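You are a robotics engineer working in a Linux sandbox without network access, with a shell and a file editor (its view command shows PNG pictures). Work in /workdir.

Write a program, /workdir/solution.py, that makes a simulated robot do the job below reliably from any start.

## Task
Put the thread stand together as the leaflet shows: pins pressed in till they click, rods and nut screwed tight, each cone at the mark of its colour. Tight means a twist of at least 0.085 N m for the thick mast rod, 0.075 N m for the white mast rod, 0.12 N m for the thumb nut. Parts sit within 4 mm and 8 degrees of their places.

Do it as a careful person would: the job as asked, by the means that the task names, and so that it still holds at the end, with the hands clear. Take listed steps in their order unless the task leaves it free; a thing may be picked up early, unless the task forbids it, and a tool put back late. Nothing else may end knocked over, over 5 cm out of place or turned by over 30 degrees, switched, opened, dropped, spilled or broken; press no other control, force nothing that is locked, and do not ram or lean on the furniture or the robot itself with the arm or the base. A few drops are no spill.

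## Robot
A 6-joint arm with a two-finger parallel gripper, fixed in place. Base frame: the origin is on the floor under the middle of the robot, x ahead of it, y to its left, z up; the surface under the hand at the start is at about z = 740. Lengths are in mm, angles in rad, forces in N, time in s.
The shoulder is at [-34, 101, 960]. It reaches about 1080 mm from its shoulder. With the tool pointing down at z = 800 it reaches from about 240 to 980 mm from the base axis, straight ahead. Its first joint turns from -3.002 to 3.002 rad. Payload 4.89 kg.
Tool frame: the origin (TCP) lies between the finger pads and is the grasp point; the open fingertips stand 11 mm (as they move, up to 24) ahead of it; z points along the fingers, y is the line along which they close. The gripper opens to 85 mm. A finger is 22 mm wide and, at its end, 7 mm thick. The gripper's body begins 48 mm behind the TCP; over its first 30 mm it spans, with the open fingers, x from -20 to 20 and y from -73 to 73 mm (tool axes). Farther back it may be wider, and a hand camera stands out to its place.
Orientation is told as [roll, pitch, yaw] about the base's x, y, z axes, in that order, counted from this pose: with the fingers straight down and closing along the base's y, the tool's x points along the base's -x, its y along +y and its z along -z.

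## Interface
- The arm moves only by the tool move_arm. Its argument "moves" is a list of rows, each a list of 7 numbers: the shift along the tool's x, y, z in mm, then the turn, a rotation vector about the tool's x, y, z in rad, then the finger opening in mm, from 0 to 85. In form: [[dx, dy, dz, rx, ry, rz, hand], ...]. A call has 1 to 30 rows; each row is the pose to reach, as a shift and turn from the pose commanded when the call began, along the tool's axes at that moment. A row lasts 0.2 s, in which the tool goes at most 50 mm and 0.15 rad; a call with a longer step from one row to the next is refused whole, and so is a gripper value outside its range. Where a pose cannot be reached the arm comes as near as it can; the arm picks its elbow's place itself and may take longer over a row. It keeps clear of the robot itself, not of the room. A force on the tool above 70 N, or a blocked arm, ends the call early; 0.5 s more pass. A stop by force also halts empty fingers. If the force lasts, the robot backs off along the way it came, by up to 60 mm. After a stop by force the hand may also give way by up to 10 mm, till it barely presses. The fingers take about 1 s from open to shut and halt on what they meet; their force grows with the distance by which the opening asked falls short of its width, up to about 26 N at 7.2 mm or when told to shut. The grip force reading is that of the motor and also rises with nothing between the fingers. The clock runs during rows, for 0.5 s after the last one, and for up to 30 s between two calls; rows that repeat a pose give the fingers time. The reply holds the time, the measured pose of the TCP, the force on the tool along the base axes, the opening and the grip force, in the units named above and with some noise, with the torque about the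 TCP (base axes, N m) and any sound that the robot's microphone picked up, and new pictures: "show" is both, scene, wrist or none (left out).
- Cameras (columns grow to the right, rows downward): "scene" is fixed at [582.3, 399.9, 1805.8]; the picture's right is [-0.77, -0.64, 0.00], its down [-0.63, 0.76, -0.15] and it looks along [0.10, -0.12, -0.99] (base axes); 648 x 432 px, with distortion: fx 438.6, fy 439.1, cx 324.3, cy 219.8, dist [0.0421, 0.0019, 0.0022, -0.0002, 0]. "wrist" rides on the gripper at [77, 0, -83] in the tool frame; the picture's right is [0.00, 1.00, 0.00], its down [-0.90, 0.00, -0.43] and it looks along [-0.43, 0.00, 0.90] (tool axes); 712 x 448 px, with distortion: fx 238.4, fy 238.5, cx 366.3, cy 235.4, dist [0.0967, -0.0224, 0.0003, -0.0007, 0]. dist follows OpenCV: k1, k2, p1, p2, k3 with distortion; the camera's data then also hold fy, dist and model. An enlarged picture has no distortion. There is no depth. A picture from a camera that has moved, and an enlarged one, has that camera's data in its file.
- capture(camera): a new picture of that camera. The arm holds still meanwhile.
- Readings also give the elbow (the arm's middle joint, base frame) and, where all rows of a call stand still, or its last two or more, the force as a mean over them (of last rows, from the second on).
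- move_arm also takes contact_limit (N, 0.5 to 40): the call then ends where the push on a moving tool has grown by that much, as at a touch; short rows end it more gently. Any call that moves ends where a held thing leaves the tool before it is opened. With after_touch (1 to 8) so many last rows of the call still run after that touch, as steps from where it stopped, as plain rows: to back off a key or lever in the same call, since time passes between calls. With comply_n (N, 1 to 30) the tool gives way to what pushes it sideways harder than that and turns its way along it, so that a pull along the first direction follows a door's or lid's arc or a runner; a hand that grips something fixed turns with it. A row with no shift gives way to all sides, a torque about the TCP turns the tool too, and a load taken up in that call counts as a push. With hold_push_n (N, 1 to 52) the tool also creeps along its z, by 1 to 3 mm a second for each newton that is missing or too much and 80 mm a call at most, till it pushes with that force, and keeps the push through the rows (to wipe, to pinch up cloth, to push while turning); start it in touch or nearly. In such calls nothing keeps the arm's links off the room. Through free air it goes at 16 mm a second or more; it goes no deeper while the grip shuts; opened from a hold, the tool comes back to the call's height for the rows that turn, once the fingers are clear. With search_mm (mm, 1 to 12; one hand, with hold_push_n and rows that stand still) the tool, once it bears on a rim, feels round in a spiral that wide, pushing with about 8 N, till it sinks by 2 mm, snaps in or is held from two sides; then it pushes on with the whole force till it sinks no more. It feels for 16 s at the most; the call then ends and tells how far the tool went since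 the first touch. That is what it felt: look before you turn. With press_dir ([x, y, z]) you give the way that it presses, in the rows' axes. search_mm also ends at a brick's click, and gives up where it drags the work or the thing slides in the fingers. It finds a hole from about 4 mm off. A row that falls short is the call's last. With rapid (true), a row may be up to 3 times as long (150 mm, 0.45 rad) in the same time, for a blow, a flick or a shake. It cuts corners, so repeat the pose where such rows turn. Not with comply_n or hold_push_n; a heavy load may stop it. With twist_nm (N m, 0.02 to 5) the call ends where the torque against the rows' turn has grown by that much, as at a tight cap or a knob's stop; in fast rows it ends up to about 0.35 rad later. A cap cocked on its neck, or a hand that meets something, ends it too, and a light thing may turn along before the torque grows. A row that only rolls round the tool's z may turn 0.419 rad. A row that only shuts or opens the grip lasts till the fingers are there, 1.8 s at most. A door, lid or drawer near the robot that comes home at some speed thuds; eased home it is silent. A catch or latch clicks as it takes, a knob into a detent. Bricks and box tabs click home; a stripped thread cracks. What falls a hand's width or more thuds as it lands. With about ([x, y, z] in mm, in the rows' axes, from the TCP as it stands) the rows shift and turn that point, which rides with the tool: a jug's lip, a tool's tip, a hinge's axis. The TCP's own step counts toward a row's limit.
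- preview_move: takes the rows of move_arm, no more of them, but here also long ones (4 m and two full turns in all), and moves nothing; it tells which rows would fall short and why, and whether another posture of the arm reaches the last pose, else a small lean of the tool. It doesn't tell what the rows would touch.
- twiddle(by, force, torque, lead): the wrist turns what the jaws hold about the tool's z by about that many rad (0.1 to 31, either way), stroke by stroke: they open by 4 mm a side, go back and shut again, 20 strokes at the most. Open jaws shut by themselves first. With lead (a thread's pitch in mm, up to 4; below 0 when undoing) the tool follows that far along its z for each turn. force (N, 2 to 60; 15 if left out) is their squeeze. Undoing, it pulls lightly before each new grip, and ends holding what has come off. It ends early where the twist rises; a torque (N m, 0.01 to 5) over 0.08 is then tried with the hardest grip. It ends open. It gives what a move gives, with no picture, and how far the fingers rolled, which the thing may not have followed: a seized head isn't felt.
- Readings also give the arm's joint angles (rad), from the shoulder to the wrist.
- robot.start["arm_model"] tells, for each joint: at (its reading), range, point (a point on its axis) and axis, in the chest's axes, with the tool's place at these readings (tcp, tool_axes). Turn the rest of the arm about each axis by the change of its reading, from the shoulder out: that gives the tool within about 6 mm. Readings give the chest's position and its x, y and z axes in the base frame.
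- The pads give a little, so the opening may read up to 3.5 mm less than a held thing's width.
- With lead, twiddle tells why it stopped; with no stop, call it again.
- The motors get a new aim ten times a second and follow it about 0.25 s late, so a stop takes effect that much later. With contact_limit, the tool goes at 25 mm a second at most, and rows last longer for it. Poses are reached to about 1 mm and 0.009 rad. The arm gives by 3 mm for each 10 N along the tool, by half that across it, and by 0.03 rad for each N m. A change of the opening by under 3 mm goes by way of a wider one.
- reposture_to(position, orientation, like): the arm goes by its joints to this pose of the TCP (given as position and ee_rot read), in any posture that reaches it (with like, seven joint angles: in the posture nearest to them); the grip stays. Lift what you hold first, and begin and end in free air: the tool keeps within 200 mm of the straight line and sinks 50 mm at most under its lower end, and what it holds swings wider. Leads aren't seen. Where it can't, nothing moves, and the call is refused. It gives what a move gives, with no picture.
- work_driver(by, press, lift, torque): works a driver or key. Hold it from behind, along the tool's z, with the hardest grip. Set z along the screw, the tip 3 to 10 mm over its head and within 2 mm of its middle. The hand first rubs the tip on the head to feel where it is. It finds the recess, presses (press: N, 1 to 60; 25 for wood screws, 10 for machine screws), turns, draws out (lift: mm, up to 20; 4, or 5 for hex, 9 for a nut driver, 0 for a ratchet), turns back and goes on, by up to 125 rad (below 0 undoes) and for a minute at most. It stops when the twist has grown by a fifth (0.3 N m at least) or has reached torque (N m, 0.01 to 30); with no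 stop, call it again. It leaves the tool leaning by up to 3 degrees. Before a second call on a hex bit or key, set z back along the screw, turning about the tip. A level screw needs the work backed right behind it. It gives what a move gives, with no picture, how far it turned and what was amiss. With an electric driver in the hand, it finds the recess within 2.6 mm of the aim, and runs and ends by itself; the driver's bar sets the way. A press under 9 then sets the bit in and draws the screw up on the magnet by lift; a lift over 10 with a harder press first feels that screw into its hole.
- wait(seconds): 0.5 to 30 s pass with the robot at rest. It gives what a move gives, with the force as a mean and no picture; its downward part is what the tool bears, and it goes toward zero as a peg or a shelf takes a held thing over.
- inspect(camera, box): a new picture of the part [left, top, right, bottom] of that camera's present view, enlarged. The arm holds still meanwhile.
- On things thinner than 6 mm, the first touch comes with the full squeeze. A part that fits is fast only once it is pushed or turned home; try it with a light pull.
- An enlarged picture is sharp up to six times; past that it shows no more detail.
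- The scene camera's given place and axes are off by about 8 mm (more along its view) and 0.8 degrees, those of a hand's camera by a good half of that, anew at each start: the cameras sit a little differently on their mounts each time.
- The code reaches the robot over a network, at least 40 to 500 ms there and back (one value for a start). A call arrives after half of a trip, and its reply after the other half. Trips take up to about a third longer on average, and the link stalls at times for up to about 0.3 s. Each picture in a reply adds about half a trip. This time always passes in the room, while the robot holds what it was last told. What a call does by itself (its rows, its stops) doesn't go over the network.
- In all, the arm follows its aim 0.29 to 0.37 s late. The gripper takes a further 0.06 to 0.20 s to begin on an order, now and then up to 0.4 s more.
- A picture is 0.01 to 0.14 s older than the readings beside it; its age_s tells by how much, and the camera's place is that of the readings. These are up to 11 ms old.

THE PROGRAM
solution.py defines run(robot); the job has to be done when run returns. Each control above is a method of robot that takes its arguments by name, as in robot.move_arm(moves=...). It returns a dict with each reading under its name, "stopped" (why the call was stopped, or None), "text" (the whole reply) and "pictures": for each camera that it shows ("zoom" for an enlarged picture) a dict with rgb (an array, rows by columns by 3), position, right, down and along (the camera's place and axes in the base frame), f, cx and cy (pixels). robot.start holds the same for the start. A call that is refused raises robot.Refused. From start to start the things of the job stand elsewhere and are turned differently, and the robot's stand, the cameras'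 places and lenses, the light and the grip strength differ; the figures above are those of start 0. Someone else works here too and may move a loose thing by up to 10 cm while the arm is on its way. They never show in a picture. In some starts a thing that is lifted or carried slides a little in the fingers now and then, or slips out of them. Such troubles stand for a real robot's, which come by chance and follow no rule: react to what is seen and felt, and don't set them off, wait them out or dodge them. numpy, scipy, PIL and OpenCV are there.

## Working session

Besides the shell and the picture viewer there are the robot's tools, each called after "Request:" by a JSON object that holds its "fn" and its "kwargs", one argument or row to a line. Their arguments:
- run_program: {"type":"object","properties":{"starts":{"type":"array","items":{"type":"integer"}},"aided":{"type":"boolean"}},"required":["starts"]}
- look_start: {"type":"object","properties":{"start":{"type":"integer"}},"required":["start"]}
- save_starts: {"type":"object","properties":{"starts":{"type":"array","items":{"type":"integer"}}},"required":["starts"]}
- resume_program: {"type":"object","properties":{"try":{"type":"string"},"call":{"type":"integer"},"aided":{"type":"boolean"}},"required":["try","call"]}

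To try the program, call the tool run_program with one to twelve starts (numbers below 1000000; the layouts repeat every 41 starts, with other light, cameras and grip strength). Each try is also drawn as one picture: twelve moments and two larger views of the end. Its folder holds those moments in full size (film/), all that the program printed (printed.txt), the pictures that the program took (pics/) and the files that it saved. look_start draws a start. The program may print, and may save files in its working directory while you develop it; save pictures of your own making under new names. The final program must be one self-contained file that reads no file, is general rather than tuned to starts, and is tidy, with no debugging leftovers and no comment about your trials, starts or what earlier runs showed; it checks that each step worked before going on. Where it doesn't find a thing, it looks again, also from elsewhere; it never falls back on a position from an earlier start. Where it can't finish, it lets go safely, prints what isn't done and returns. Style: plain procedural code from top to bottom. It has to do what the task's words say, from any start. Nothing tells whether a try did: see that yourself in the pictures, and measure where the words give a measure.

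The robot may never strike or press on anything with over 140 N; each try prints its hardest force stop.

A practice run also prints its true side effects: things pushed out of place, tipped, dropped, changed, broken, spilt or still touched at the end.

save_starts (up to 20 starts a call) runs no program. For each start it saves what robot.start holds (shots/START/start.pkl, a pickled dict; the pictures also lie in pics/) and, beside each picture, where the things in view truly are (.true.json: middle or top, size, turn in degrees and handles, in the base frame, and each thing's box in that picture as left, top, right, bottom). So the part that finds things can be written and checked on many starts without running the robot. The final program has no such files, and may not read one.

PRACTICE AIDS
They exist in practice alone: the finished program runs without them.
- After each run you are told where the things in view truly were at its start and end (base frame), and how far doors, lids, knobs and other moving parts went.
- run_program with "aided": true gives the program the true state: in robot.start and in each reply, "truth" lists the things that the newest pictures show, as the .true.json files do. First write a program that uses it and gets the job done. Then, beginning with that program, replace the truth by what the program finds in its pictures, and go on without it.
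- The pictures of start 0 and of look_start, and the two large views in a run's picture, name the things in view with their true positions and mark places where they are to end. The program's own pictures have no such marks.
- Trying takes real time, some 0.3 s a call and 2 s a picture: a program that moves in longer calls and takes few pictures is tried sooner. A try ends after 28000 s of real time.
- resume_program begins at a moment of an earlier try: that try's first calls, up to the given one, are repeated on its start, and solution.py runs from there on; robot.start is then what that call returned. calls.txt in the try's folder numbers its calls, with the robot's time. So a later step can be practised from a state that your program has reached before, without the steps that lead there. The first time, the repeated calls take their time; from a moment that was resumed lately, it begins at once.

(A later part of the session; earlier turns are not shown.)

```bash
cd /workdir && cat src/30_camera.py src/35_things.py
```

```text
# ---------------------------------------------------------------- cameras

WOOD_CHROMA = np.array([0.28, -0.37])
TABLE_HEIGHT, SCENE_REACH = 740.0, 580.0


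def make_view(picture, mount=np.zeros(6), whole=None, hand=None):
    """A picture with its camera's pose, corrected by a shift and a turn in the camera's own axes.
    An enlarged picture is told its whole picture, and one from the hand where the fingers are."""
    axes = np.stack([picture["right"], picture["down"], picture["along"]], axis=1)
    return SimpleNamespace(
        rgb=picture["rgb"], given=picture, centre=picture["position"] + axes @ mount[:3],
        axes=axes @ Rotation.from_rotvec(mount[3:]).as_matrix(),
        focal=np.array([picture["f"], picture.get("fy", picture["f"])]),
        middle=np.array([picture["cx"], picture["cy"]]) - 0.5, dist=picture.get("dist"),
        native_focal=(whole or picture)["f"], hand=hand, edges={}, tones=None, wood=None)


def project(view, points):
    """Pixel columns and rows of points; points behind or far beside the camera land far outside."""
    local = (np.asarray(points, float) - view.centre) @ view.axes
    depth = np.maximum(local[..., 2], 1e-3)
    x, y = local[..., 0] / depth, local[..., 1] / depth
    if view.dist is not None:
        k1, k2, p1, p2, k3 = view.dist
        r2 = np.minimum(x * x + y * y, 3.2)
        gain = 1 + r2 * (k1 + r2 * (k2 + r2 * k3))
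        x, y = (x * gain + 2 * p1 * x * y + p2 * (r2 + 2 * x * x),
                y * gain + 2 * p2 * x * y + p1 * (r2 + 2 * y * y))
    return np.clip(np.stack([x, y], axis=-1) * view.focal + view.middle, -2e4, 2e4)


def unproject(view, pixels, height):
    """Where the rays through these pixels meet the level plane at this height."""
    flat = (np.asarray(pixels, float).reshape(-1, 2) - view.middle) / view.focal
    if view.dist is not None:
        flat = cv2.undistortPoints(flat[:, None], np.eye(3), np.asarray(view.dist, float))[:, 0]
    rays = np.column_stack([flat, np.ones(len(flat))]) @ view.axes.T
    return view.centre + rays * ((height - view.centre[2]) / np.minimum(rays[:, 2], -1e-3))[:, None]


def sample(image, pixels):
    """Image values at pixel positions of any shape; zero outside the image."""
    flat = np.asarray(pixels, np.float32).reshape(-1, 2)
    padded = np.zeros((-(-len(flat) // 1024) * 1024, 2), np.float32)
    padded[:len(flat)] = flat
    values = cv2.remap(image, padded.reshape(-1, 1024, 2), None, cv2.INTER_LINEAR)
    return values.reshape(-1, *image.shape[2:])[:len(flat)].reshape(pixels.shape[:-1] + image.shape[2:])


def in_picture(view, pixels, border=2):
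    rows, columns = view.rgb.shape[:2]
    return np.all((pixels >= border) & (pixels <= np.array([columns, rows]) - 1 - border), axis=-1)


def level_grid(centre, half, cell):
    """Points of a square level grid; rows run along y and columns along x."""
    ticks = np.arange(-round(half / cell), round(half / cell) + 1) * cell
    x, y = np.meshgrid(centre[0] + ticks, centre[1] + ticks)
    return np.stack([x, y, np.full_like(x, centre[2])], axis=-1)


def log_colours(rgb):
    """Per pixel: log of red over green, log of blue over green, log of brightness."""
    linear = rgb.astype(np.float32) + 4.0
    logs = np.log(linear)
    return np.stack([logs[..., 0] - logs[..., 1], logs[..., 2] - logs[..., 1],
                     np.log(linear.mean(axis=-1))], axis=-1)


def wood_colour(rgb):
    """Log colour of the table top, as the most common colour near that of wood."""
    logs = log_colours(rgb[::3, ::3]).reshape(-1, 3)
    logs = logs[logs[:, 2] > np.percentile(logs[:, 2], 50)]
    chroma = WOOD_CHROMA
    for radius in (0.32, 0.22, 0.15, 0.1, 0.07, 0.07):
        near = np.linalg.norm(logs[:, :2] - chroma, axis=1) < radius
        if near.any():
            chroma = np.median(logs[near, :2], axis=0)
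    return np.array([*chroma, np.median(logs[near if near.any() else slice(None), 2])], np.float32)


def box_around(view, points, margin):
    """The picture box, of the picture's own shape and at most six times enlarged, that holds the points."""
    size = np.array(view.rgb.shape[1::-1], float)
    pixels = project(view, points)
    low, high = pixels.min(axis=0) - margin, pixels.max(axis=0) + margin
    extent = size * np.clip(((high - low) / size).max(), 1 / 6, 1.0)
    corner = np.clip((low + high - extent) / 2, 0, size - extent)
    return [int(round(value)) for value in (*corner, *(corner + extent))]


def hand_view(job, pose=None):
    """The hand camera's view, without a new picture, for the present or a planned pose."""
    tcp, axes = (job.tcp, job.axes) if pose is None else (pose[:3], tool_axes(pose))
    view = make_view(job.hand_picture, job.mount)
    turn = axes @ job.hand_picture_axes.T
    view.centre, view.axes = tcp + turn @ (view.centre - job.hand_picture_tcp), turn @ view.axes
    return view


def take_hand_picture(job, points=None, margin=12):
    """A picture from the hand camera, enlarged about the points if there are any."""
    if points is None:
        picture = job.robot.capture(camera="wrist")["pictures"]["wrist"]
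    else:
        box = box_around(hand_view(job), points, margin)
        picture = job.robot.inspect(camera="wrist", box=box)["pictures"]["zoom"]
    view = make_view(picture, job.mount, job.hand_picture, (job.tcp, job.axes, job.width))
    view.wood = job.hand_wood
    return view


def take_scene_mosaic(job, zoom=3):
    """One sharp picture of the table, always of the same frame, joined from enlarged tiles."""
    whole = make_view(job.robot.start["pictures"]["scene"])
    size = np.array(whole.rgb.shape[1::-1])
    half = whole.focal * SCENE_REACH / (whole.centre[2] - TABLE_HEIGHT)
    low, high = (np.clip(whole.middle + side * half, 0, size).astype(int) for side in (-1, 1))
    tile = size // zoom + 8
    counts = np.maximum(np.ceil((high - low - 8) / (tile - 8)), 1).astype(int)
    joined = dict(whole.given, f=whole.focal[0] * zoom, cx=(whole.given["cx"] - low[0]) * zoom,
                  cy=(whole.given["cy"] - low[1]) * zoom, dist=None)
    joined["fy"] = joined["f"]
    shape = tuple(int(n) for n in (high - low) * zoom)
    total, weight = np.zeros((shape[1], shape[0], 3), np.float32), np.zeros(shape[::-1], np.float32)
    for left in np.linspace(low[0], max(low[0], high[0] - tile[0]), counts[0]):
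        for top in np.linspace(low[1], max(low[1], high[1] - tile[1]), counts[1]):
            corner = np.minimum([left, top], size - tile).astype(int)
            box = [*corner.tolist(), *(corner + tile).tolist()]
            part = job.robot.inspect(camera="scene", box=box)["pictures"]["zoom"]
            scale = joined["f"] / part["f"]
            warp = np.array([[scale, 0, joined["cx"] - 0.5 - scale * (part["cx"] - 0.5)],
                             [0, scale, joined["cy"] - 0.5 - scale * (part["cy"] - 0.5)]])
            feather = np.minimum(ndimage.distance_transform_cdt(np.pad(np.ones(part["rgb"].shape[:2]), 1))[1:-1, 1:-1],
                                 20).astype(np.float32)
            total += cv2.warpAffine(part["rgb"] * feather[..., None], warp, shape)
            weight += cv2.warpAffine(feather, warp, shape)
    joined["rgb"] = np.round(total / np.maximum(weight, 1e-6)[..., None]).astype(np.uint8)
    view = make_view(joined, job.scene_mount, whole.given)
    view.wood, view.arm_pose = wood_colour(view.rgb), job.pose
    return view


# ---------------------------------------------------------------- things and their outlines

COLOURS = ("red", "green", "blue")
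SOCKET_RADIUS, DOT_RADIUS, BASE_HEIGHT = 52.0, 84.0, 16.0
RACK_HOLES = [(-100.0, "pin"), (-55.0, "pin"), (-10.0, "pin"), (45.0, "thick rod"), (100.0, "white rod")]
RACK_FLOOR = 5.0
WALL_GAP, LEAFLET_HEIGHT = 22.0, 270.0
THIRDS = np.arange(3) * 2 * np.pi / 3


def make_shape(slices, rims, lines=(), bulk=(), stretch=0.0):
    """A turned shape. Slices are [bottom, top, bottom radius, top radius]; rims are level circles
    [x, y, height, radius]; lines are straight edges; bulk is further room that the thing takes."""
    return SimpleNamespace(slices=np.array(slices, float), rims=rims, lines=lines, stretch=stretch,
                           bulk=np.array([*slices, *bulk], float), height=max(row[1] for row in slices))


BASE_MARKS = [(*(distance * heading(angle))[:2], BASE_HEIGHT, radius) for angle in THIRDS
              for distance, radius in ((SOCKET_RADIUS, 12.3), (DOT_RADIUS, 5.0))]
RING_EYES = [(*(50.7 * heading(angle))[:2], 6, 4.1) for angle in np.arange(6) * np.pi / 3]
SHAPES = {
    "base": make_shape([[0, 14, 92, 92], [14, 16, 92, 90], [16, 28, 3, 3]], [(0, 0, 14, 92), *BASE_MARKS]),
    "rack": make_shape([[0, 20, 25, 25]], [], stretch=110.0, lines=[
        [(-125, side, 18), (125, side, 18)] for side in (-25, 25)] + [
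        [(end, -25, 18), (end, 25, 18)] for end in (-125, 125)]),
    "pin": make_shape([[2, 68, 4, 4], [0, 2, 2.4, 4], [68, 70, 4, 2.4]],
                      [(0, 0, 0, 2.4), (0, 0, 1.8, 3.9), (0, 0, 70, 2.4)]),
    "thick rod": make_shape([[0, 84.6, 9, 9], [84.6, 97, 2.9, 2.9]],
                            [(0, 0, 0.6, 9), (0, 0, 85, 8.25), (0, 0, 97, 1.8)]),
    "white rod": make_shape([[0, 74.6, 8, 8], [74.6, 96, 2.9, 2.9]],
                            [(0, 0, 0.6, 8), (0, 0, 75, 7.25), (0, 0, 96, 1.8)]),
    "holder": make_shape([[0, 9, 15.8, 15.4], [9, 31, 15.4, 12.1], [31, 36, 12.1, 9.6]],
                         [(0, 0, 0, 5.9), (0, 0, 0.5, 15.65), (0, 0, 36, 9.45), (0, 0, 36, 5.9),
                          (0, 0, 34.3, 4.35)]),
    "cone": make_shape([[0, 3, 26, 26], [3, 11, 21, 21], [11, 76, 25.2, 19.6], [76, 79, 19.6, 18],
                        [79, 85, 12.2, 11.7]],
                       [(0, 0, 0.5, 26), (0, 0, 11.3, 25.2), (0, 0, 79, 18), (0, 0, 80, 12.2), (0, 0, 85, 11.6),
                        (0, 0, 85, 8.4)]),
    "ring": make_shape([[0, 12, 12.5, 12.5]],
                       [(0, 0, 12, 12.2), (0, 0, 12, 3.5), (0, 0, 6, 44.4), (0, 0, 6, 47), *RING_EYES],
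                       lines=[[distance * heading(angle) + side * heading(angle + np.pi / 2) + 6 * UP
                               for distance in (15, 43)] for angle in THIRDS for side in (-1.1, 1.1)],
                       bulk=[[4, 8, 57, 57]]),
    "nut": make_shape([[0, 4.5, 7.5, 7.5], [4.5, 15, 12.9, 12.9], [15, 16, 12.9, 11.8]],
                      [(0, 0, 0, 3.9), (0, 0, 0.3, 7.3), (0, 0, 5, 12.85), (0, 0, 16, 11.8), (0, 0, 16, 3.35)]),
}


def turned(yaw):
    return Rotation.from_rotvec(yaw * UP).as_matrix()


def leaning(yaw, lean):
    """Axes that lean from the upright toward a heading."""
    return Rotation.from_rotvec(lean * heading(yaw + np.pi / 2)).as_matrix()


class Thing:
    """A thing stands on its foot and points along the last of its axes.
    Its place is "unseen", "loose", "held", "seated" (on the stand) or "done"."""

    def __init__(self, kind, foot, axes=np.eye(3), colour=None, place="loose"):
        self.kind, self.colour, self.shape = kind, colour, SHAPES[kind]
        self.name = f"{colour} {kind}" if colour else kind
        self.foot, self.axes, self.place = np.array(foot, float), np.array(axes), place
        self.tried_grasps = []


def point_on(thing, height):
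    return thing.foot + height * thing.axes[:, 2]


def middle_of(thing):
    return point_on(thing, thing.shape.height / 2)


def height_span(thing):
    """The heights of a thing's lowest and highest points."""
    centres = thing.foot[2] + thing.shape.bulk[:, :2] * thing.axes[2, 2]
    rises = thing.shape.bulk[:, 2:] * np.hypot(*thing.axes[:2, 2])
    return (centres - rises).min(), (centres + rises).max()


def hull_of(thing, slices):
    """Points on the surface of these slices of a thing."""
    return thing.foot + np.array([
        radius * heading(angle) + height * UP for bottom, top, bottom_radius, top_radius in slices
        for height, radius in np.linspace((bottom, bottom_radius), (top, top_radius), 3)
        for angle in np.linspace(0, 2 * np.pi, 4 + int(radius / 3), endpoint=False)]) @ thing.axes.T


def gaps_to(thing, points, slices):
    """Distances from the points to these slices of a thing; below zero inside."""
    local = (points - thing.foot) @ thing.axes
    spread = np.hypot(np.maximum(np.abs(local[..., 0]) - thing.shape.stretch, 0), local[..., 1])
    gaps = np.inf
    for bottom, top, bottom_radius, top_radius in slices:
        beside = spread - np.interp(local[..., 2], (bottom, top), (bottom_radius, top_radius))
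        beyond = np.maximum(bottom - local[..., 2], local[..., 2] - top)
        gaps = np.minimum(gaps, np.hypot(np.maximum(beside, 0), np.maximum(beyond, 0))
                          + np.minimum(np.maximum(beside, beyond), 0))
    return gaps


def in_base_frame(thing, outline):
    return np.hstack([thing.foot + outline[:, :3] @ thing.axes.T, outline[:, 3:] @ thing.axes.T])


def circle_outline(rim, spacing):
    x, y, height, radius = rim
    angles = np.linspace(0, 2 * np.pi, int(np.clip(2 * np.pi * radius / spacing, 16, 72)), endpoint=False)
    c, s = np.cos(angles), np.sin(angles)
    return np.column_stack([x + radius * c, y + radius * s, np.full_like(c, height), -s, c, 0 * c])


def outline_of(thing, view, spacing=2.0, sides=True):
    """Rows of a point and a tangent, in the base frame, along the thing's edges as the camera sees them."""
    eye = (view.centre - thing.foot) @ thing.axes
    lines = list(thing.shape.lines)
    for bottom, top, bottom_radius, top_radius in thing.shape.slices:
        level = bottom_radius + (top_radius - bottom_radius) * (eye[2] - bottom) / (top - bottom)
        if sides and not thing.shape.stretch and abs(level) < 0.95 * np.hypot(*eye[:2]):
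            for side in (-1, 1):
                way = heading(bearing(eye) + side * np.arccos(level / np.hypot(*eye[:2])))
                lines.append([bottom_radius * way + bottom * UP, top_radius * way + top * UP])
    rows = [circle_outline(rim, spacing) for rim in thing.shape.rims]
    for start, end in np.array(lines, float).reshape(-1, 2, 3):
        seen = np.linalg.norm(np.cross(end - start, eye - start)) / np.linalg.norm(eye - start)
        count = int(np.clip(seen / spacing, 1, 40))
        points = start + np.outer((np.arange(count) + 0.5) / count, end - start)
        rows.append(np.hstack([points, np.tile((end - start) / np.linalg.norm(end - start), (count, 1))]))
    return in_base_frame(thing, np.vstack(rows))


def behind_hand(view, points):
    """Which of the points the fingers and their links hide from the hand camera."""
    tcp, axes, opening = view.hand
    sight = points - view.centre
    lengths = np.linalg.norm(sight, axis=1)[:, None]
    rays = view.centre + sight[:, None] * np.minimum(np.arange(60, 150, 1.5) / lengths, 1)[..., None]
    x, y, z = np.moveaxis((rays - tcp) @ axes, -1, 0)
    out, back = np.abs(y) - opening / 2, fingertip_lead(opening) - z
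    return (((np.abs(x) < 12) & (out > -0.5) & (out < 9) & (back > -1))
            | ((np.abs(x) < 10) & (out > 0) & (out < 15) & (back > 18))
            | ((np.abs(x) < 18) & (out > np.minimum(-0.5, (44 - back) * opening / 85)) & (back > 36)
               & (out < 1.1 * back - 29) & (np.abs(y) < 74))
            | ((np.abs(x) < 22) & (np.abs(y) < 70) & (z < -52))).any(axis=1)


def visible_part(outline, view, things):
    """The outline's rows that are in the picture and hidden neither by the things nor by the hand."""
    outline = outline[in_picture(view, project(view, outline[:, :3]), 4)]
    sight = view.centre - outline[:, :3]
    sight /= np.linalg.norm(sight, axis=1)[:, None]
    rays = outline[:, None, :3] + sight[:, None] * np.geomspace(1.5, 200, 56)[:, None]
    hidden = behind_hand(view, outline[:, :3]) if view.hand else np.zeros(len(outline), bool)
    for thing in things:
        if len(outline) and np.linalg.norm(thing.foot - outline[0, :3]) < 350:
            hidden |= (gaps_to(thing, rays, thing.shape.slices) < -0.35).any(axis=1)
    return outline[~hidden]


def edge_map(view, blur):
    """Per pixel, the colour gradients' structure tensor, scaled so that a faint edge gives about one."""
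    if blur not in view.edges:
        mix = np.float32([[1.3, -1.3, 0], [0, -1.3, 1.3], [1 / 3, 1 / 3, 1 / 3]])
        tones = cv2.GaussianBlur(view.rgb.astype(np.float32) @ mix.T, (0, 0), blur)
        faint = (cv2.GaussianBlur(tones[..., 2], (0, 0), 5 * blur)[..., None] + 12) * np.float32(0.014 / blur)
        across, down = (cv2.Sobel(tones, cv2.CV_32F, *order, scale=0.125) / faint for order in ((1, 0), (0, 1)))
        view.edges[blur] = np.stack([(a * b).sum(axis=-1) for a, b in
                                     ((across, across), (across, down), (down, down))], axis=-1)
    return view.edges[blur]


def edge_strength(edges, pixels, normals):
    """How much the colour changes along the normals at these pixels, less its change across them."""
    xx, xy, yy = np.moveaxis(sample(edges, pixels), -1, 0)
    nx, ny = normals[..., 0], normals[..., 1]
    along = xx * nx * nx + 2 * xy * nx * ny + yy * ny * ny
    return np.sqrt(np.maximum(along - 2 * (xx + yy - along), 0))


def displaced(outline, pivot, motion):
    turn = Rotation.from_rotvec(motion[3:]).as_matrix()
    return np.hstack([pivot + (outline[:, :3] - pivot) @ turn.T + motion[:3], outline[:, 3:] @ turn.T])


def displace(thing, pivot, motion):
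    turn = Rotation.from_rotvec(motion[3:]).as_matrix()
    thing.foot, thing.axes = pivot + turn @ (thing.foot - pivot) + motion[:3], turn @ thing.axes


def outline_in_picture(view, outline):
    pixels = project(view, outline[:, :3])
    tangents = project(view, outline[:, :3] + 0.2 * outline[:, 3:]) - pixels
    return pixels, tangents[:, ::-1] * [1, -1] / (np.linalg.norm(tangents, axis=1)[:, None] + 1e-9)


def edge_scores(view, outline, pivot, motions, blur):
    """For each of many small motions about the pivot, how much of the outline then lies on edges."""
    few = outline[::-(-len(outline) // 120)]
    sweeps = np.eye(6)[:, None, :3] + np.cross(np.eye(6)[:, None, 3:], few[:, :3] - pivot)
    strength = edge_strength(edge_map(view, blur), project(view, few[:, :3] + np.tensordot(motions, sweeps, 1)),
                             outline_in_picture(view, few)[1])
    return (strength / (strength + 1.5)).mean(axis=1)


def fit_outline(view, outline, pivot, freedoms):
    """Move an outline onto the picture's edges. Each freedom is a shift and a turn about the pivot, as
    large as it may be. Returns the motion found and the share of the outline that lies on an edge."""
    if len(outline) < 10:
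        return np.zeros(6), 0.0
    freedoms = np.array(freedoms, float)
    pixel = np.median(np.linalg.norm(outline[:, :3] - view.centre, axis=1)) / view.focal[0]
    grain = float(np.clip(np.round(view.focal[0] / view.native_focal * 0.3, 1), 0.8, 1.6))
    sweeps = freedoms[:2, None, :3] + np.cross(freedoms[:2, None, 3:], outline[:, :3] - pivot)
    reach = np.linalg.norm(sweeps, axis=2).max(axis=1)
    coarse = max(grain, 0.5 * np.round(max(0.5, reach.max() / 40) / pixel / 0.5))
    steps = [np.linspace(-1, 1, 2 * int(np.ceil(size / (coarse * pixel))) + 1) for size in reach]
    trials = np.stack(np.meshgrid(*steps), axis=-1).reshape(-1, 2)
    scores = edge_scores(view, outline, pivot, trials @ freedoms[:2], coarse)
    amounts = np.zeros(len(freedoms))
    amounts[:2] = trials[np.argmax(scores - 0.02 * (trials ** 2).sum(axis=1))]
    tolerance = max(0.45 / pixel, grain)
    for span in (4.0, 2.5, 1.5, 1.5):
        pixels, normals = outline_in_picture(view, displaced(outline, pivot, amounts @ freedoms))
        offsets = np.linspace(-span, span, 25) * tolerance
        strength = edge_strength(edge_map(view, grain), pixels[:, None] + offsets[:, None] * normals[:, None],
                                 normals[:, None])
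        left, middle, right = strength[:, :-2], strength[:, 1:-1], strength[:, 2:]
        merit = middle / (middle + 1.5) * ((middle > left) & (middle >= right))
        best = np.argmax(merit * np.exp(-(offsets[1:-1] / span / tolerance) ** 2), axis=1)
        left, middle, right, merit = (a[np.arange(len(best)), best] for a in (left, middle, right, merit))
        found = offsets[best + 1] + (offsets[1] - offsets[0]) * np.clip(
            (right - left) / (4 * middle - 2 * left - 2 * right + 1e-9), -0.5, 0.5)
        for _ in range(3):
            def misses(values):
                moved = project(view, displaced(outline, pivot, values @ freedoms)[:, :3])
                return (np.sum((moved - pixels) * normals, axis=1) - found) / tolerance
            miss = misses(amounts)
            slopes = np.column_stack([(misses(amounts + 1e-3 * unit) - miss) / 1e-3 for unit in np.eye(len(amounts))])
            weights = merit / (1 + (1.2 * miss / span) ** 2)
            amounts -= np.linalg.solve(slopes.T @ (weights[:, None] * slopes) + 2 * np.eye(len(amounts)),
                                       slopes.T @ (weights * miss) + 2 * amounts)
    return amounts @ freedoms, float(np.mean((np.abs(misses(amounts)) < 1) * np.clip(merit / 0.5, 0, 1)))


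def shift_by(vector):
    return [*vector, 0, 0, 0]


def turn_by(vector):
    return [0, 0, 0, *vector]


def level_freedoms(reach, turn=0.0):
    return [shift_by((reach, 0, 0)), shift_by((0, reach, 0)), turn_by(turn * UP)]


def lean_freedoms(angle):
    return [turn_by((angle, 0, 0)), turn_by((0, angle, 0))]


def fit_things(view, things, freedoms, others=(), pivot=None, **detail):
    """Move things as one body onto their edges in the picture. Returns the share of edges found."""
    pivot = things[0].foot.copy() if pivot is None else pivot
    outline = visible_part(np.vstack([outline_of(thing, view, **detail) for thing in things]),
                           view, [*things, *others])
    motion, quality = fit_outline(view, outline, pivot, freedoms)
    for thing in things:
        displace(thing, pivot, motion)
    return quality
```

```bash
cd /workdir && cat src/40_calibrate.py src/45_find.py src/50_clear.py
```

```text
def solve_mount(views, base):
    """The hand camera's error on its mount and the base's true place, from views of the base's marks.
    Returns the mount, and how far the marks then miss, in mm; the base is moved."""
    values = np.array([0, 0, 0, 0, 0, 0, *base.foot, bearing(base.axes[:, 0])])
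    for reach in (25.0, 5.0):
        sightings = []
        for raw in views:
            view = make_view(raw.given, values[:6], {"f": raw.native_focal}, raw.hand)
            view.edges = raw.edges
            seen = Thing("base", values[6:9], turned(values[9]))
            for size in (reach, 5.0):
                fit_things(view, [seen], level_freedoms(size, 0.05) + [[0, 0, 12, 0, 0, 0]])
            for mark in BASE_MARKS:
                middle = seen.foot + seen.axes @ mark[:3]
                outline = visible_part(in_base_frame(seen, circle_outline(mark, 1.0)), view, [])
                motion, quality = fit_outline(view, outline, middle, level_freedoms(3.0))
                if quality > 0.6 and len(outline) > 4 * mark[3]:
                    sightings.append((raw.given, mark[:3], project(view, middle + motion[:3])))
        if len(sightings) < 15:
            return values[:6], np.inf

        def misses(trial):
            rows = [trial[:6] / [60, 60, 60, 0.1, 0.1, 0.1]]
            for picture, mark, pixel in sightings:
                view, point = make_view(picture, trial[:6]), trial[6:9] + turned(trial[9]) @ mark
                rows.append((project(view, point) - pixel) / view.focal * np.linalg.norm(point - view.centre))
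            return np.concatenate(rows)
        solution = least_squares(misses, values, loss="soft_l1", f_scale=0.15, x_scale="jac")
        values = solution.x
    base.foot, base.axes = values[6:9], turned(values[9])
    return values[:6], float(np.percentile(np.abs(solution.fun[6:]), 80))


# ---------------------------------------------------------------- finding things

# Log colours against the wood's: red over green, blue over green, and the tolerance.
TINTS = {"red": (0.92, 0.2, 0.36), "green": (-0.71, -0.2, 0.3), "blue": (-0.49, 0.85, 0.27), "wood": (0, 0, 0.1),
         "white": (-0.13, 0.2, 0.075), "steel": (-0.13, 0.32, 0.16), "black": (-0.1, 0.3, 0.22)}
SURE_MATCH, TABLE_REACH = 0.5, 620.0


def likeness(view, points, tint):
    """From 0 to 1, how much the picture shows this tint at the points."""
    if view.tones is None:
        view.tones = log_colours(cv2.GaussianBlur(view.rgb, (0, 0), 0.9))
    pixels = project(view, points)
    tones = sample(view.tones, pixels) - view.wood
    alike = np.clip(1.5 - np.linalg.norm(tones[..., :2] - TINTS[tint][:2], axis=-1) / TINTS[tint][2], 0, 1)
    light = tones[..., 2]
    shade = {"black": -0.55 - light, "white": light + 0.45, "steel": light + 1.05}.get(tint, light + 2.2)
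    return (alike * np.clip(shade / 0.3, 0, 1) * in_picture(view, pixels)).astype(np.float32)


def best_spots(grid, scores, apart, count):
    peaks = np.flatnonzero((scores == ndimage.maximum_filter(scores, apart)) & (scores > 0.03))
    return grid.reshape(-1, 3)[peaks[np.argsort(-scores.ravel()[peaks])[:count]]]


def ring_kernel(bands, cell):
    """A kernel that adds up the means over rings [inner radius, outer radius, weight]."""
    radii = np.linalg.norm(level_grid((0, 0, 0), max(band[1] for band in bands), cell), axis=-1)
    masks = [(radii >= inner) & (radii <= outer) for inner, outer, _ in bands]
    return sum(band[2] * mask / mask.sum() for band, mask in zip(bands, masks)).astype(np.float32)


def find_base(view, middle, half, table):
    """The base, found as a white disc with its three colours in their places, or None."""
    grid = level_grid([*middle[:2], table + BASE_HEIGHT], half, 3.0)
    scores = cv2.filter2D(likeness(view, grid, "white"), -1, ring_kernel([(0, 88, 1), (98, 116, -1)], 3.0))
    yaws = np.radians(np.arange(0, 360, 2.0))
    found = []
    for spot in best_spots(grid, scores, 25, 4):
        base = Thing("base", spot - BASE_HEIGHT * UP)
        rim = visible_part(in_base_frame(base, circle_outline(base.shape.rims[0], 3.0)), view, [])
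        base.foot += fit_outline(view, rim, base.foot, level_freedoms(25) + [[0, 0, 12, 0, 0, 0]])[0][:3]
        marks = 0
        for colour, third in zip(COLOURS, THIRDS):
            ways = np.stack([heading(yaw + third) for yaw in yaws])
            points = point_on(base, BASE_HEIGHT) + ways[:, None] * np.array([42, 62, 82, 84, 86])[:, None]
            marks = marks + likeness(view, points, colour).mean(axis=1) / 3
        marks = ndimage.gaussian_filter1d(marks, 1.0, mode="wrap")
        base.axes = turned(yaws[np.argmax(marks)])
        quality = fit_things(view, [base], level_freedoms(5, 0.05) + [[0, 0, 12, 0, 0, 0]])
        found.append((marks.max() + quality, base))
    score, base = max(found, key=lambda pair: pair[0], default=(0, None))
    return base if score > 0.75 else None


def spoke_yaw(view, middle):
    yaws = np.radians(np.arange(0, 120, 2.0))
    ways = np.stack([heading(yaw + third) for yaw in yaws for third in THIRDS])
    points = middle + 6 * UP + ways[:, None] * np.linspace(18, 40, 12)[:, None]
    return yaws[np.argmax(likeness(view, points, "steel").reshape(len(yaws), -1).mean(axis=1))]


def find_standing(view, kind, colour, middle, half, floor):
    """Things of a kind that may stand at this height within a square, each with its match, best first."""
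    shape = SHAPES[kind]
    radius = shape.slices[:, 2].max()
    tint, height, bands = {
        "cone": (colour, 45, [(0, 22, 1), (48, 60, -0.5)]),
        "holder": ("black", 18, [(0, 13, 1), (24, 32, -0.7)]),
        "nut": ("black", 11, [(0, 11, 1), (19, 27, -0.7)]),
        "ring": ("steel", 7, [(0, 11, 0.4), (44, 48, 1), (20, 38, -0.7), (58, 64, -0.7)]),
    }.get(kind, ("steel", shape.slices[0, 1], [(0, radius, 1), (radius + 5, radius + 12, -0.7)]))
    grid = level_grid([*middle[:2], floor + height], half, 2.0)
    scores = cv2.filter2D(likeness(view, grid, tint), -1, ring_kernel(bands, 2.0))
    found = []
    for spot in best_spots(grid, scores, 15, 14 if tint == "black" else 5):
        thing = Thing(kind, spot - height * UP, colour=colour)
        if kind == "ring":
            thing.axes = turned(spoke_yaw(view, thing.foot))
        for reach in (radius * 0.6 + 3, 3.0):
            quality = fit_things(view, [thing], level_freedoms(reach, 0.1 if kind == "ring" else 0))
        found.append((quality, thing))
    return sorted(found, key=lambda pair: -pair[0])


def rack_parts(rack):
    return [Thing(kind, rack.foot + rack.axes @ [offset, 0, RACK_FLOOR]) for offset, kind in RACK_HOLES]


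def find_rack(view, middle, half, table, allowed):
    """The pin block, found by the row of steel tops that stand in it, or None."""
    cell, tops = 2.0, {}
    for kind in ("pin", "thick rod", "white rod"):
        _, height, radius, _ = SHAPES[kind].slices[0]
        grid = level_grid([*middle[:2], table + RACK_FLOOR + height], half, cell)
        kernel = ring_kernel([(0, radius - 1, 1), (radius + 4, radius + 12, -1)], cell)
        tops[kind] = cv2.dilate(np.clip(cv2.filter2D(likeness(view, grid, "steel"), -1, kernel), 0, 0.5), np.ones((3, 3)))
    yaws = np.radians(np.arange(0, 360, 2.0))
    best, best_yaw = np.zeros(grid.shape[:2], np.float32), np.zeros(grid.shape[:2])
    for yaw in yaws:
        row = np.array([np.roll(tops[kind], np.round(-offset / cell * heading(yaw)[1::-1]).astype(int), (0, 1))
                        for offset, kind in RACK_HOLES])
        scores = row.mean(axis=0) + row.min(axis=0)
        best_yaw[scores > best] = yaw
        best = np.maximum(best, scores)
    found = []
    for spot in best_spots(grid, best, 15, 12):
        row, column = np.round((spot - grid[0, 0])[1::-1] / cell).astype(int)
        rack = Thing("rack", [*spot[:2], table], turned(best_yaw[row, column]))
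        if allowed(rack.foot):
            found.append((fit_things(view, [rack, *rack_parts(rack)], level_freedoms(5, 0.03)), rack))
    quality, rack = max(found, key=lambda pair: pair[0], default=(0, None))
    return rack if quality > 0.35 else None


def polygon_sides(grid, mask, shortest):
    """The long sides of a mask's convex hull: start, end and outward normal."""
    hull = cv2.approxPolyDP(cv2.convexHull(cv2.findNonZero(mask.astype(np.uint8))), 2.5, True)[:, 0]
    corners = grid[hull[:, 1], hull[:, 0]]
    for start, end in zip(corners, np.roll(corners, -1, axis=0)):
        if np.linalg.norm(end - start) > shortest:
            normal = heading(bearing(end - start) + np.pi / 2)
            yield start, end, normal * np.sign(normal @ (start - corners.mean(axis=0)))


def map_room(job, view):
    """Note the table's top, its bare spots, and the walls and leaflets as sets of planes."""
    grid = level_grid([*job.base.foot[:2], job.table], 750, 4.0)
    wood = ndimage.binary_opening(likeness(view, grid, "wood") > 0.5, iterations=2)
    patches = ndimage.label(wood)[0]
    wood = patches == np.argmax(np.bincount(patches[wood]))
    inland = ndimage.distance_transform_edt(ndimage.binary_closing(wood, iterations=1)) * 4.0
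    job.bare_spots = grid[::4, ::4][inland[::4, ::4] > 45]
    job.barriers, job.table_sides = [], []
    for start, end, normal in polygon_sides(grid, wood, 60):
        beyond = np.linspace(start, end, 20) + 45 * normal
        seen = in_picture(view, project(view, beyond), 6)
        if seen.mean() > 0.5 and likeness(view, beyond[seen], "white").mean() < 0.3:
            job.table_sides.append([*normal, -normal @ start])
            if np.linalg.norm(end - start) > 250 and normal @ (start - SHOULDER) > 350:
                job.barriers.append(np.array([[*-normal, normal @ start + WALL_GAP]]))
    paper = (likeness(view, grid, "white") > 0.5) & (np.linalg.norm(grid - job.base.foot, axis=-1) > 110)
    sheets, count = ndimage.label(ndimage.binary_opening(ndimage.binary_fill_holes(
        ndimage.binary_closing(paper, iterations=2)), iterations=3))
    for sheet in (sheets == label for label in range(1, count + 1)):
        sides = [(np.linalg.norm(end - start) * normal @ heading(bearing(job.base.foot - (start + end) / 2)),
                  start, end, normal) for start, end, normal in polygon_sides(grid, sheet, 60)
                 if likeness(view, np.linspace(start, end, 20) + 20 * normal, "wood").mean() > 0.5]
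        if sheet.sum() > 400 and sides:
            _, start, end, normal = max(sides, key=lambda side: side[0])
            along, face = heading(bearing(end - start)), 0.81 * normal + 0.59 * UP
            front = grid[sheet & ((grid - start) @ normal > -25)] @ along
            if all(np.dot(side[:3], start + end) / 2 + side[3] < -40 for side in job.table_sides):
                job.barriers.append(np.array([
                    [*face, -face @ start - 4], [*along, -front.max() - 4], [*-along, front.min() - 4],
                    [*normal, -normal @ start], [*UP, -job.table - LEAFLET_HEIGHT]]))


def barrier_gaps(barriers, points):
    """How far the points are from the nearest wall or leaflet, at the least."""
    return np.min([np.full(points.shape[:-1], 1e3)] + [(points @ planes[:, :3].T + planes[:, 3]).max(axis=-1)
                                                       for planes in barriers], axis=0)


def on_table(job, point):
    return (all(np.dot(side[:3], point) + side[3] < 5 for side in job.table_sides)
            and barrier_gaps(job.barriers, np.array([*point[:2], job.table + 1])) > 5)


def overlaps(thing, others):
    return any(gaps_to(other, point_on(thing, thing.shape.height / 2), other.shape.bulk) < 3 for other in others)


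def known_things(job, *but):
    return [thing for thing in job.things if thing.place != "unseen" and thing not in but]


def behind_arm(view, pose, points):
    """Which of the points the arm hides from the scene camera."""
    balls = arm_balls(pose, hand_balls(85))
    sight = (points - view.centre) / np.linalg.norm(points - view.centre, axis=1)[:, None]
    return (np.linalg.norm(np.cross(sight[:, None], balls[:, :3] - view.centre), axis=2) - balls[:, 3]).min(axis=1) < 15


def spot_rack(job, view):
    rack = find_rack(view, job.base.foot, TABLE_REACH, job.table,
                     lambda foot: on_table(job, foot) and np.linalg.norm(foot - job.base.foot) > 105)
    for seen in [rack, *rack_parts(rack)] if rack else []:
        note_sighting(job, seen)


def note_sighting(job, seen):
    for thing in job.things:
        if thing.name == seen.name and thing.place == "unseen":
            thing.foot, thing.axes, thing.place = seen.foot, seen.axes, "loose"
            return


def likely_parts(job, view, middle, half):
    """What a picture of a square of the table may show of the parts whose place is not known, best first."""
    wanted = dict.fromkeys((thing.kind, thing.colour) for thing in job.things
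                           if thing.place == "unseen" and thing.kind != "rack")
    racked = [kind for _, kind in RACK_HOLES]
    found = [pair for kind, colour in wanted
             for pair in find_standing(view, kind, colour, middle, half, job.table + RACK_FLOOR * (kind in racked))]
    for quality, seen in sorted(found, key=lambda pair: -pair[0]):
        if (quality > 0.35 and on_table(job, seen.foot) and not overlaps(seen, known_things(job))
                and any(thing.name == seen.name and thing.place == "unseen" for thing in job.things)):
            yield seen


def spot_from_above(job, view):
    for seen in likely_parts(job, view, job.base.foot, TABLE_REACH):
        if not behind_arm(view, view.arm_pose, seen.foot[None])[0]:
            note_sighting(job, seen)


# ---------------------------------------------------------------- keeping clear

ROOMY, TIGHT, OVER_PARTS = 14.0, 3.0, 104.0
ROOM_TO_SLIDE = 8.0


def moving_balls(job):
    """The balls of the hand and of what it holds, in tool axes."""
    if not job.held:
        return hand_balls(max(job.opening, job.width))
    hull = hull_of(Thing(job.held.kind, job.grip_foot, job.grip_axes), job.held.shape.bulk)
    return np.vstack([hand_balls(job.grip_width), np.column_stack([hull, np.zeros(len(hull))])])


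def path_gaps(job, path, balls, things):
    """The least gaps to the table, the barriers and each thing along a path, or None if it is out of reach."""
    poses = [path[-1]]
    for start, end in zip(path, path[1:]):
        count = int(max(np.linalg.norm((end - start)[:3]) / 18, np.linalg.norm((end - start)[3:]) / 0.12)) + 1
        poses += list(np.linspace(start, end, count, endpoint=False))
    if any(arm_links(pose) is None for pose in poses):
        return None
    placed = np.vstack([arm_balls(pose, balls) for pose in poses])
    points, radii = placed[:, :3], placed[:, 3]
    gaps = [(points[:, 2] - radii).min() - job.table, (barrier_gaps(job.barriers, points) - radii).min()]
    for thing in things:
        near = np.linalg.norm(points - thing.foot, axis=1) - radii < 170
        gaps.append((gaps_to(thing, points[near], thing.shape.bulk) - radii[near]).min(initial=1e3))
    return np.array(gaps)


def roomiest(job, options, balls, things):
    """Of pairs of a cost and a path, the path that costs least once narrow gaps are counted in, or None."""
    least = [0.5, TIGHT] + [0.5 if thing in (job.base, job.rack) else TIGHT for thing in things]
    best, best_cost = None, np.inf
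    for cost, path in sorted(options, key=lambda option: option[0]):
        gaps = path_gaps(job, path, balls, things) if cost < best_cost else None
        if gaps is not None and (gaps > least).all():
            cost += np.linalg.norm(np.maximum(ROOMY - gaps[1:], 0))
            if cost < best_cost:
                best, best_cost = path, cost
    return best


def relocated(pose, point):
    """The pose at another point, with the last joint turned no differently."""
    return np.array([*point, pose[3] + natural_yaw(point) - natural_yaw(pose), pose[4]])


def within_reach(pose):
    """The pose, drawn toward the middle of the arm's range as far as that takes."""
    middle = [*(SHOULDER + 550 * heading(bearing(pose[:3] - SHOULDER)))[:2], pose[2]]
    trials = (relocated(pose, point) for point in np.linspace(pose[:3], middle, 80))
    return next((trial for trial in trials if arm_links(trial) is not None), pose)


def lifted(pose, balls, height):
    """The pose, raised till nothing that moves with the hand is lower than the height."""
    lowest = (pose[2] + balls[:, :3] @ tool_axes(pose)[2] - balls[:, 3]).min()
    return within_reach(shifted(pose, max(0.0, height - lowest) * UP))


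def go(job, *waypoints, **options):
    stop = move(job, *waypoints, **options)
    if stop:
        raise Trouble("the hand met something on its way" if "force" in stop else f"the arm stopped: {stop}")


def is_at(job, pose):
    return np.abs((pose - job.pose) * [1, 1, 1, 100, 100]).max() <= 1.0


def go_gently(job, pose):
    """A slow move that ends at a touch, for wherever the hand is down among the things.
    A load that comes off feels like a touch too, so only a touch that bars the way ends it for good."""
    halts = 0
    while not is_at(job, pose):
        start = job.tcp
        if move(job, pose, step=5.0, contact_limit=6):
            halts += 1 if np.linalg.norm(job.tcp - start) < 3 else 0.4
        if halts >= 3:
            raise Trouble("the hand met something on its way")


def travel(job, goal):
    """Rise till the hand passes over the parts, cross over by a clear way and come down at the goal."""
    balls, things = moving_balls(job), known_things(job, job.held)
    ends = [path_gaps(job, [pose], balls, things) for pose in (within_reach(job.pose), goal)]
    if ends[0] is None or ends[1] is None or ends[1][:2].min() < 0:
        raise Trouble("the place is out of reach")
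    spare = ROOM_TO_SLIDE if job.held else 0.0
    needed = np.minimum(np.minimum(*ends) - 1.5, ROOMY + spare)
    hub = SHOULDER + 520 * heading(bearing(job.base.foot - SHOULDER))
    for extra, share in sorted(((extra, share) for extra in (0, 25, 50, 85, 125, 180) for share in (0, 0.15, 0.4, 1)),
                               key=lambda way: way[0] + 150 * way[1]):
        tops = [lifted(pose, balls, job.table + OVER_PARTS + spare + extra) for pose in (job.pose, goal)]
        vias = [relocated(top, top[:3] + share * (hub - top[:3]) * [1, 1, 0]) for top in tops]
        gaps = path_gaps(job, [within_reach(job.pose), tops[0], *vias, tops[1], goal], balls, things)
        if gaps is not None and (gaps >= needed).all():
            go_gently(job, tops[0])
            for waypoint in (*vias, tops[1]):
                if not is_at(job, waypoint):
                    go(job, waypoint, step=35.0 if job.held else 45.0)
            return go_gently(job, goal)
    raise Trouble("there is no clear way for the arm")


def parking_pose(job):
    """Where the arm, drawn in and high, hides least of the table from the scene camera."""
    view = make_view(job.robot.start["pictures"]["scene"])
    middle = unproject(view, view.middle, TABLE_HEIGHT)[0]
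    spots = level_grid(middle, 450, 45).reshape(-1, 3)
    weights = np.exp(-np.sum((spots - middle) ** 2, axis=1) / 300.0 ** 2)
    poses = [drawn_in_pose(job, bearing(middle - SHOULDER) + angle) for angle in np.arange(-1.8, 1.81, 0.2)]
    return min((pose for pose in poses if arm_links(pose) is not None),
               key=lambda pose: weights[behind_arm(view, pose, spots)].sum() + 0.1 * abs(pose[3] - job.pose[3]))


def drawn_in_pose(job, angle):
    point = [*(SHOULDER + 430 * heading(angle))[:2], job.table + 300]
    return hand_pose(point, natural_yaw(point))


def swing_to(job, point):
    angles = np.linspace(bearing(job.tcp - SHOULDER), bearing(point[:3] - SHOULDER), 8)
    go(job, *(drawn_in_pose(job, angle) for angle in angles))
```

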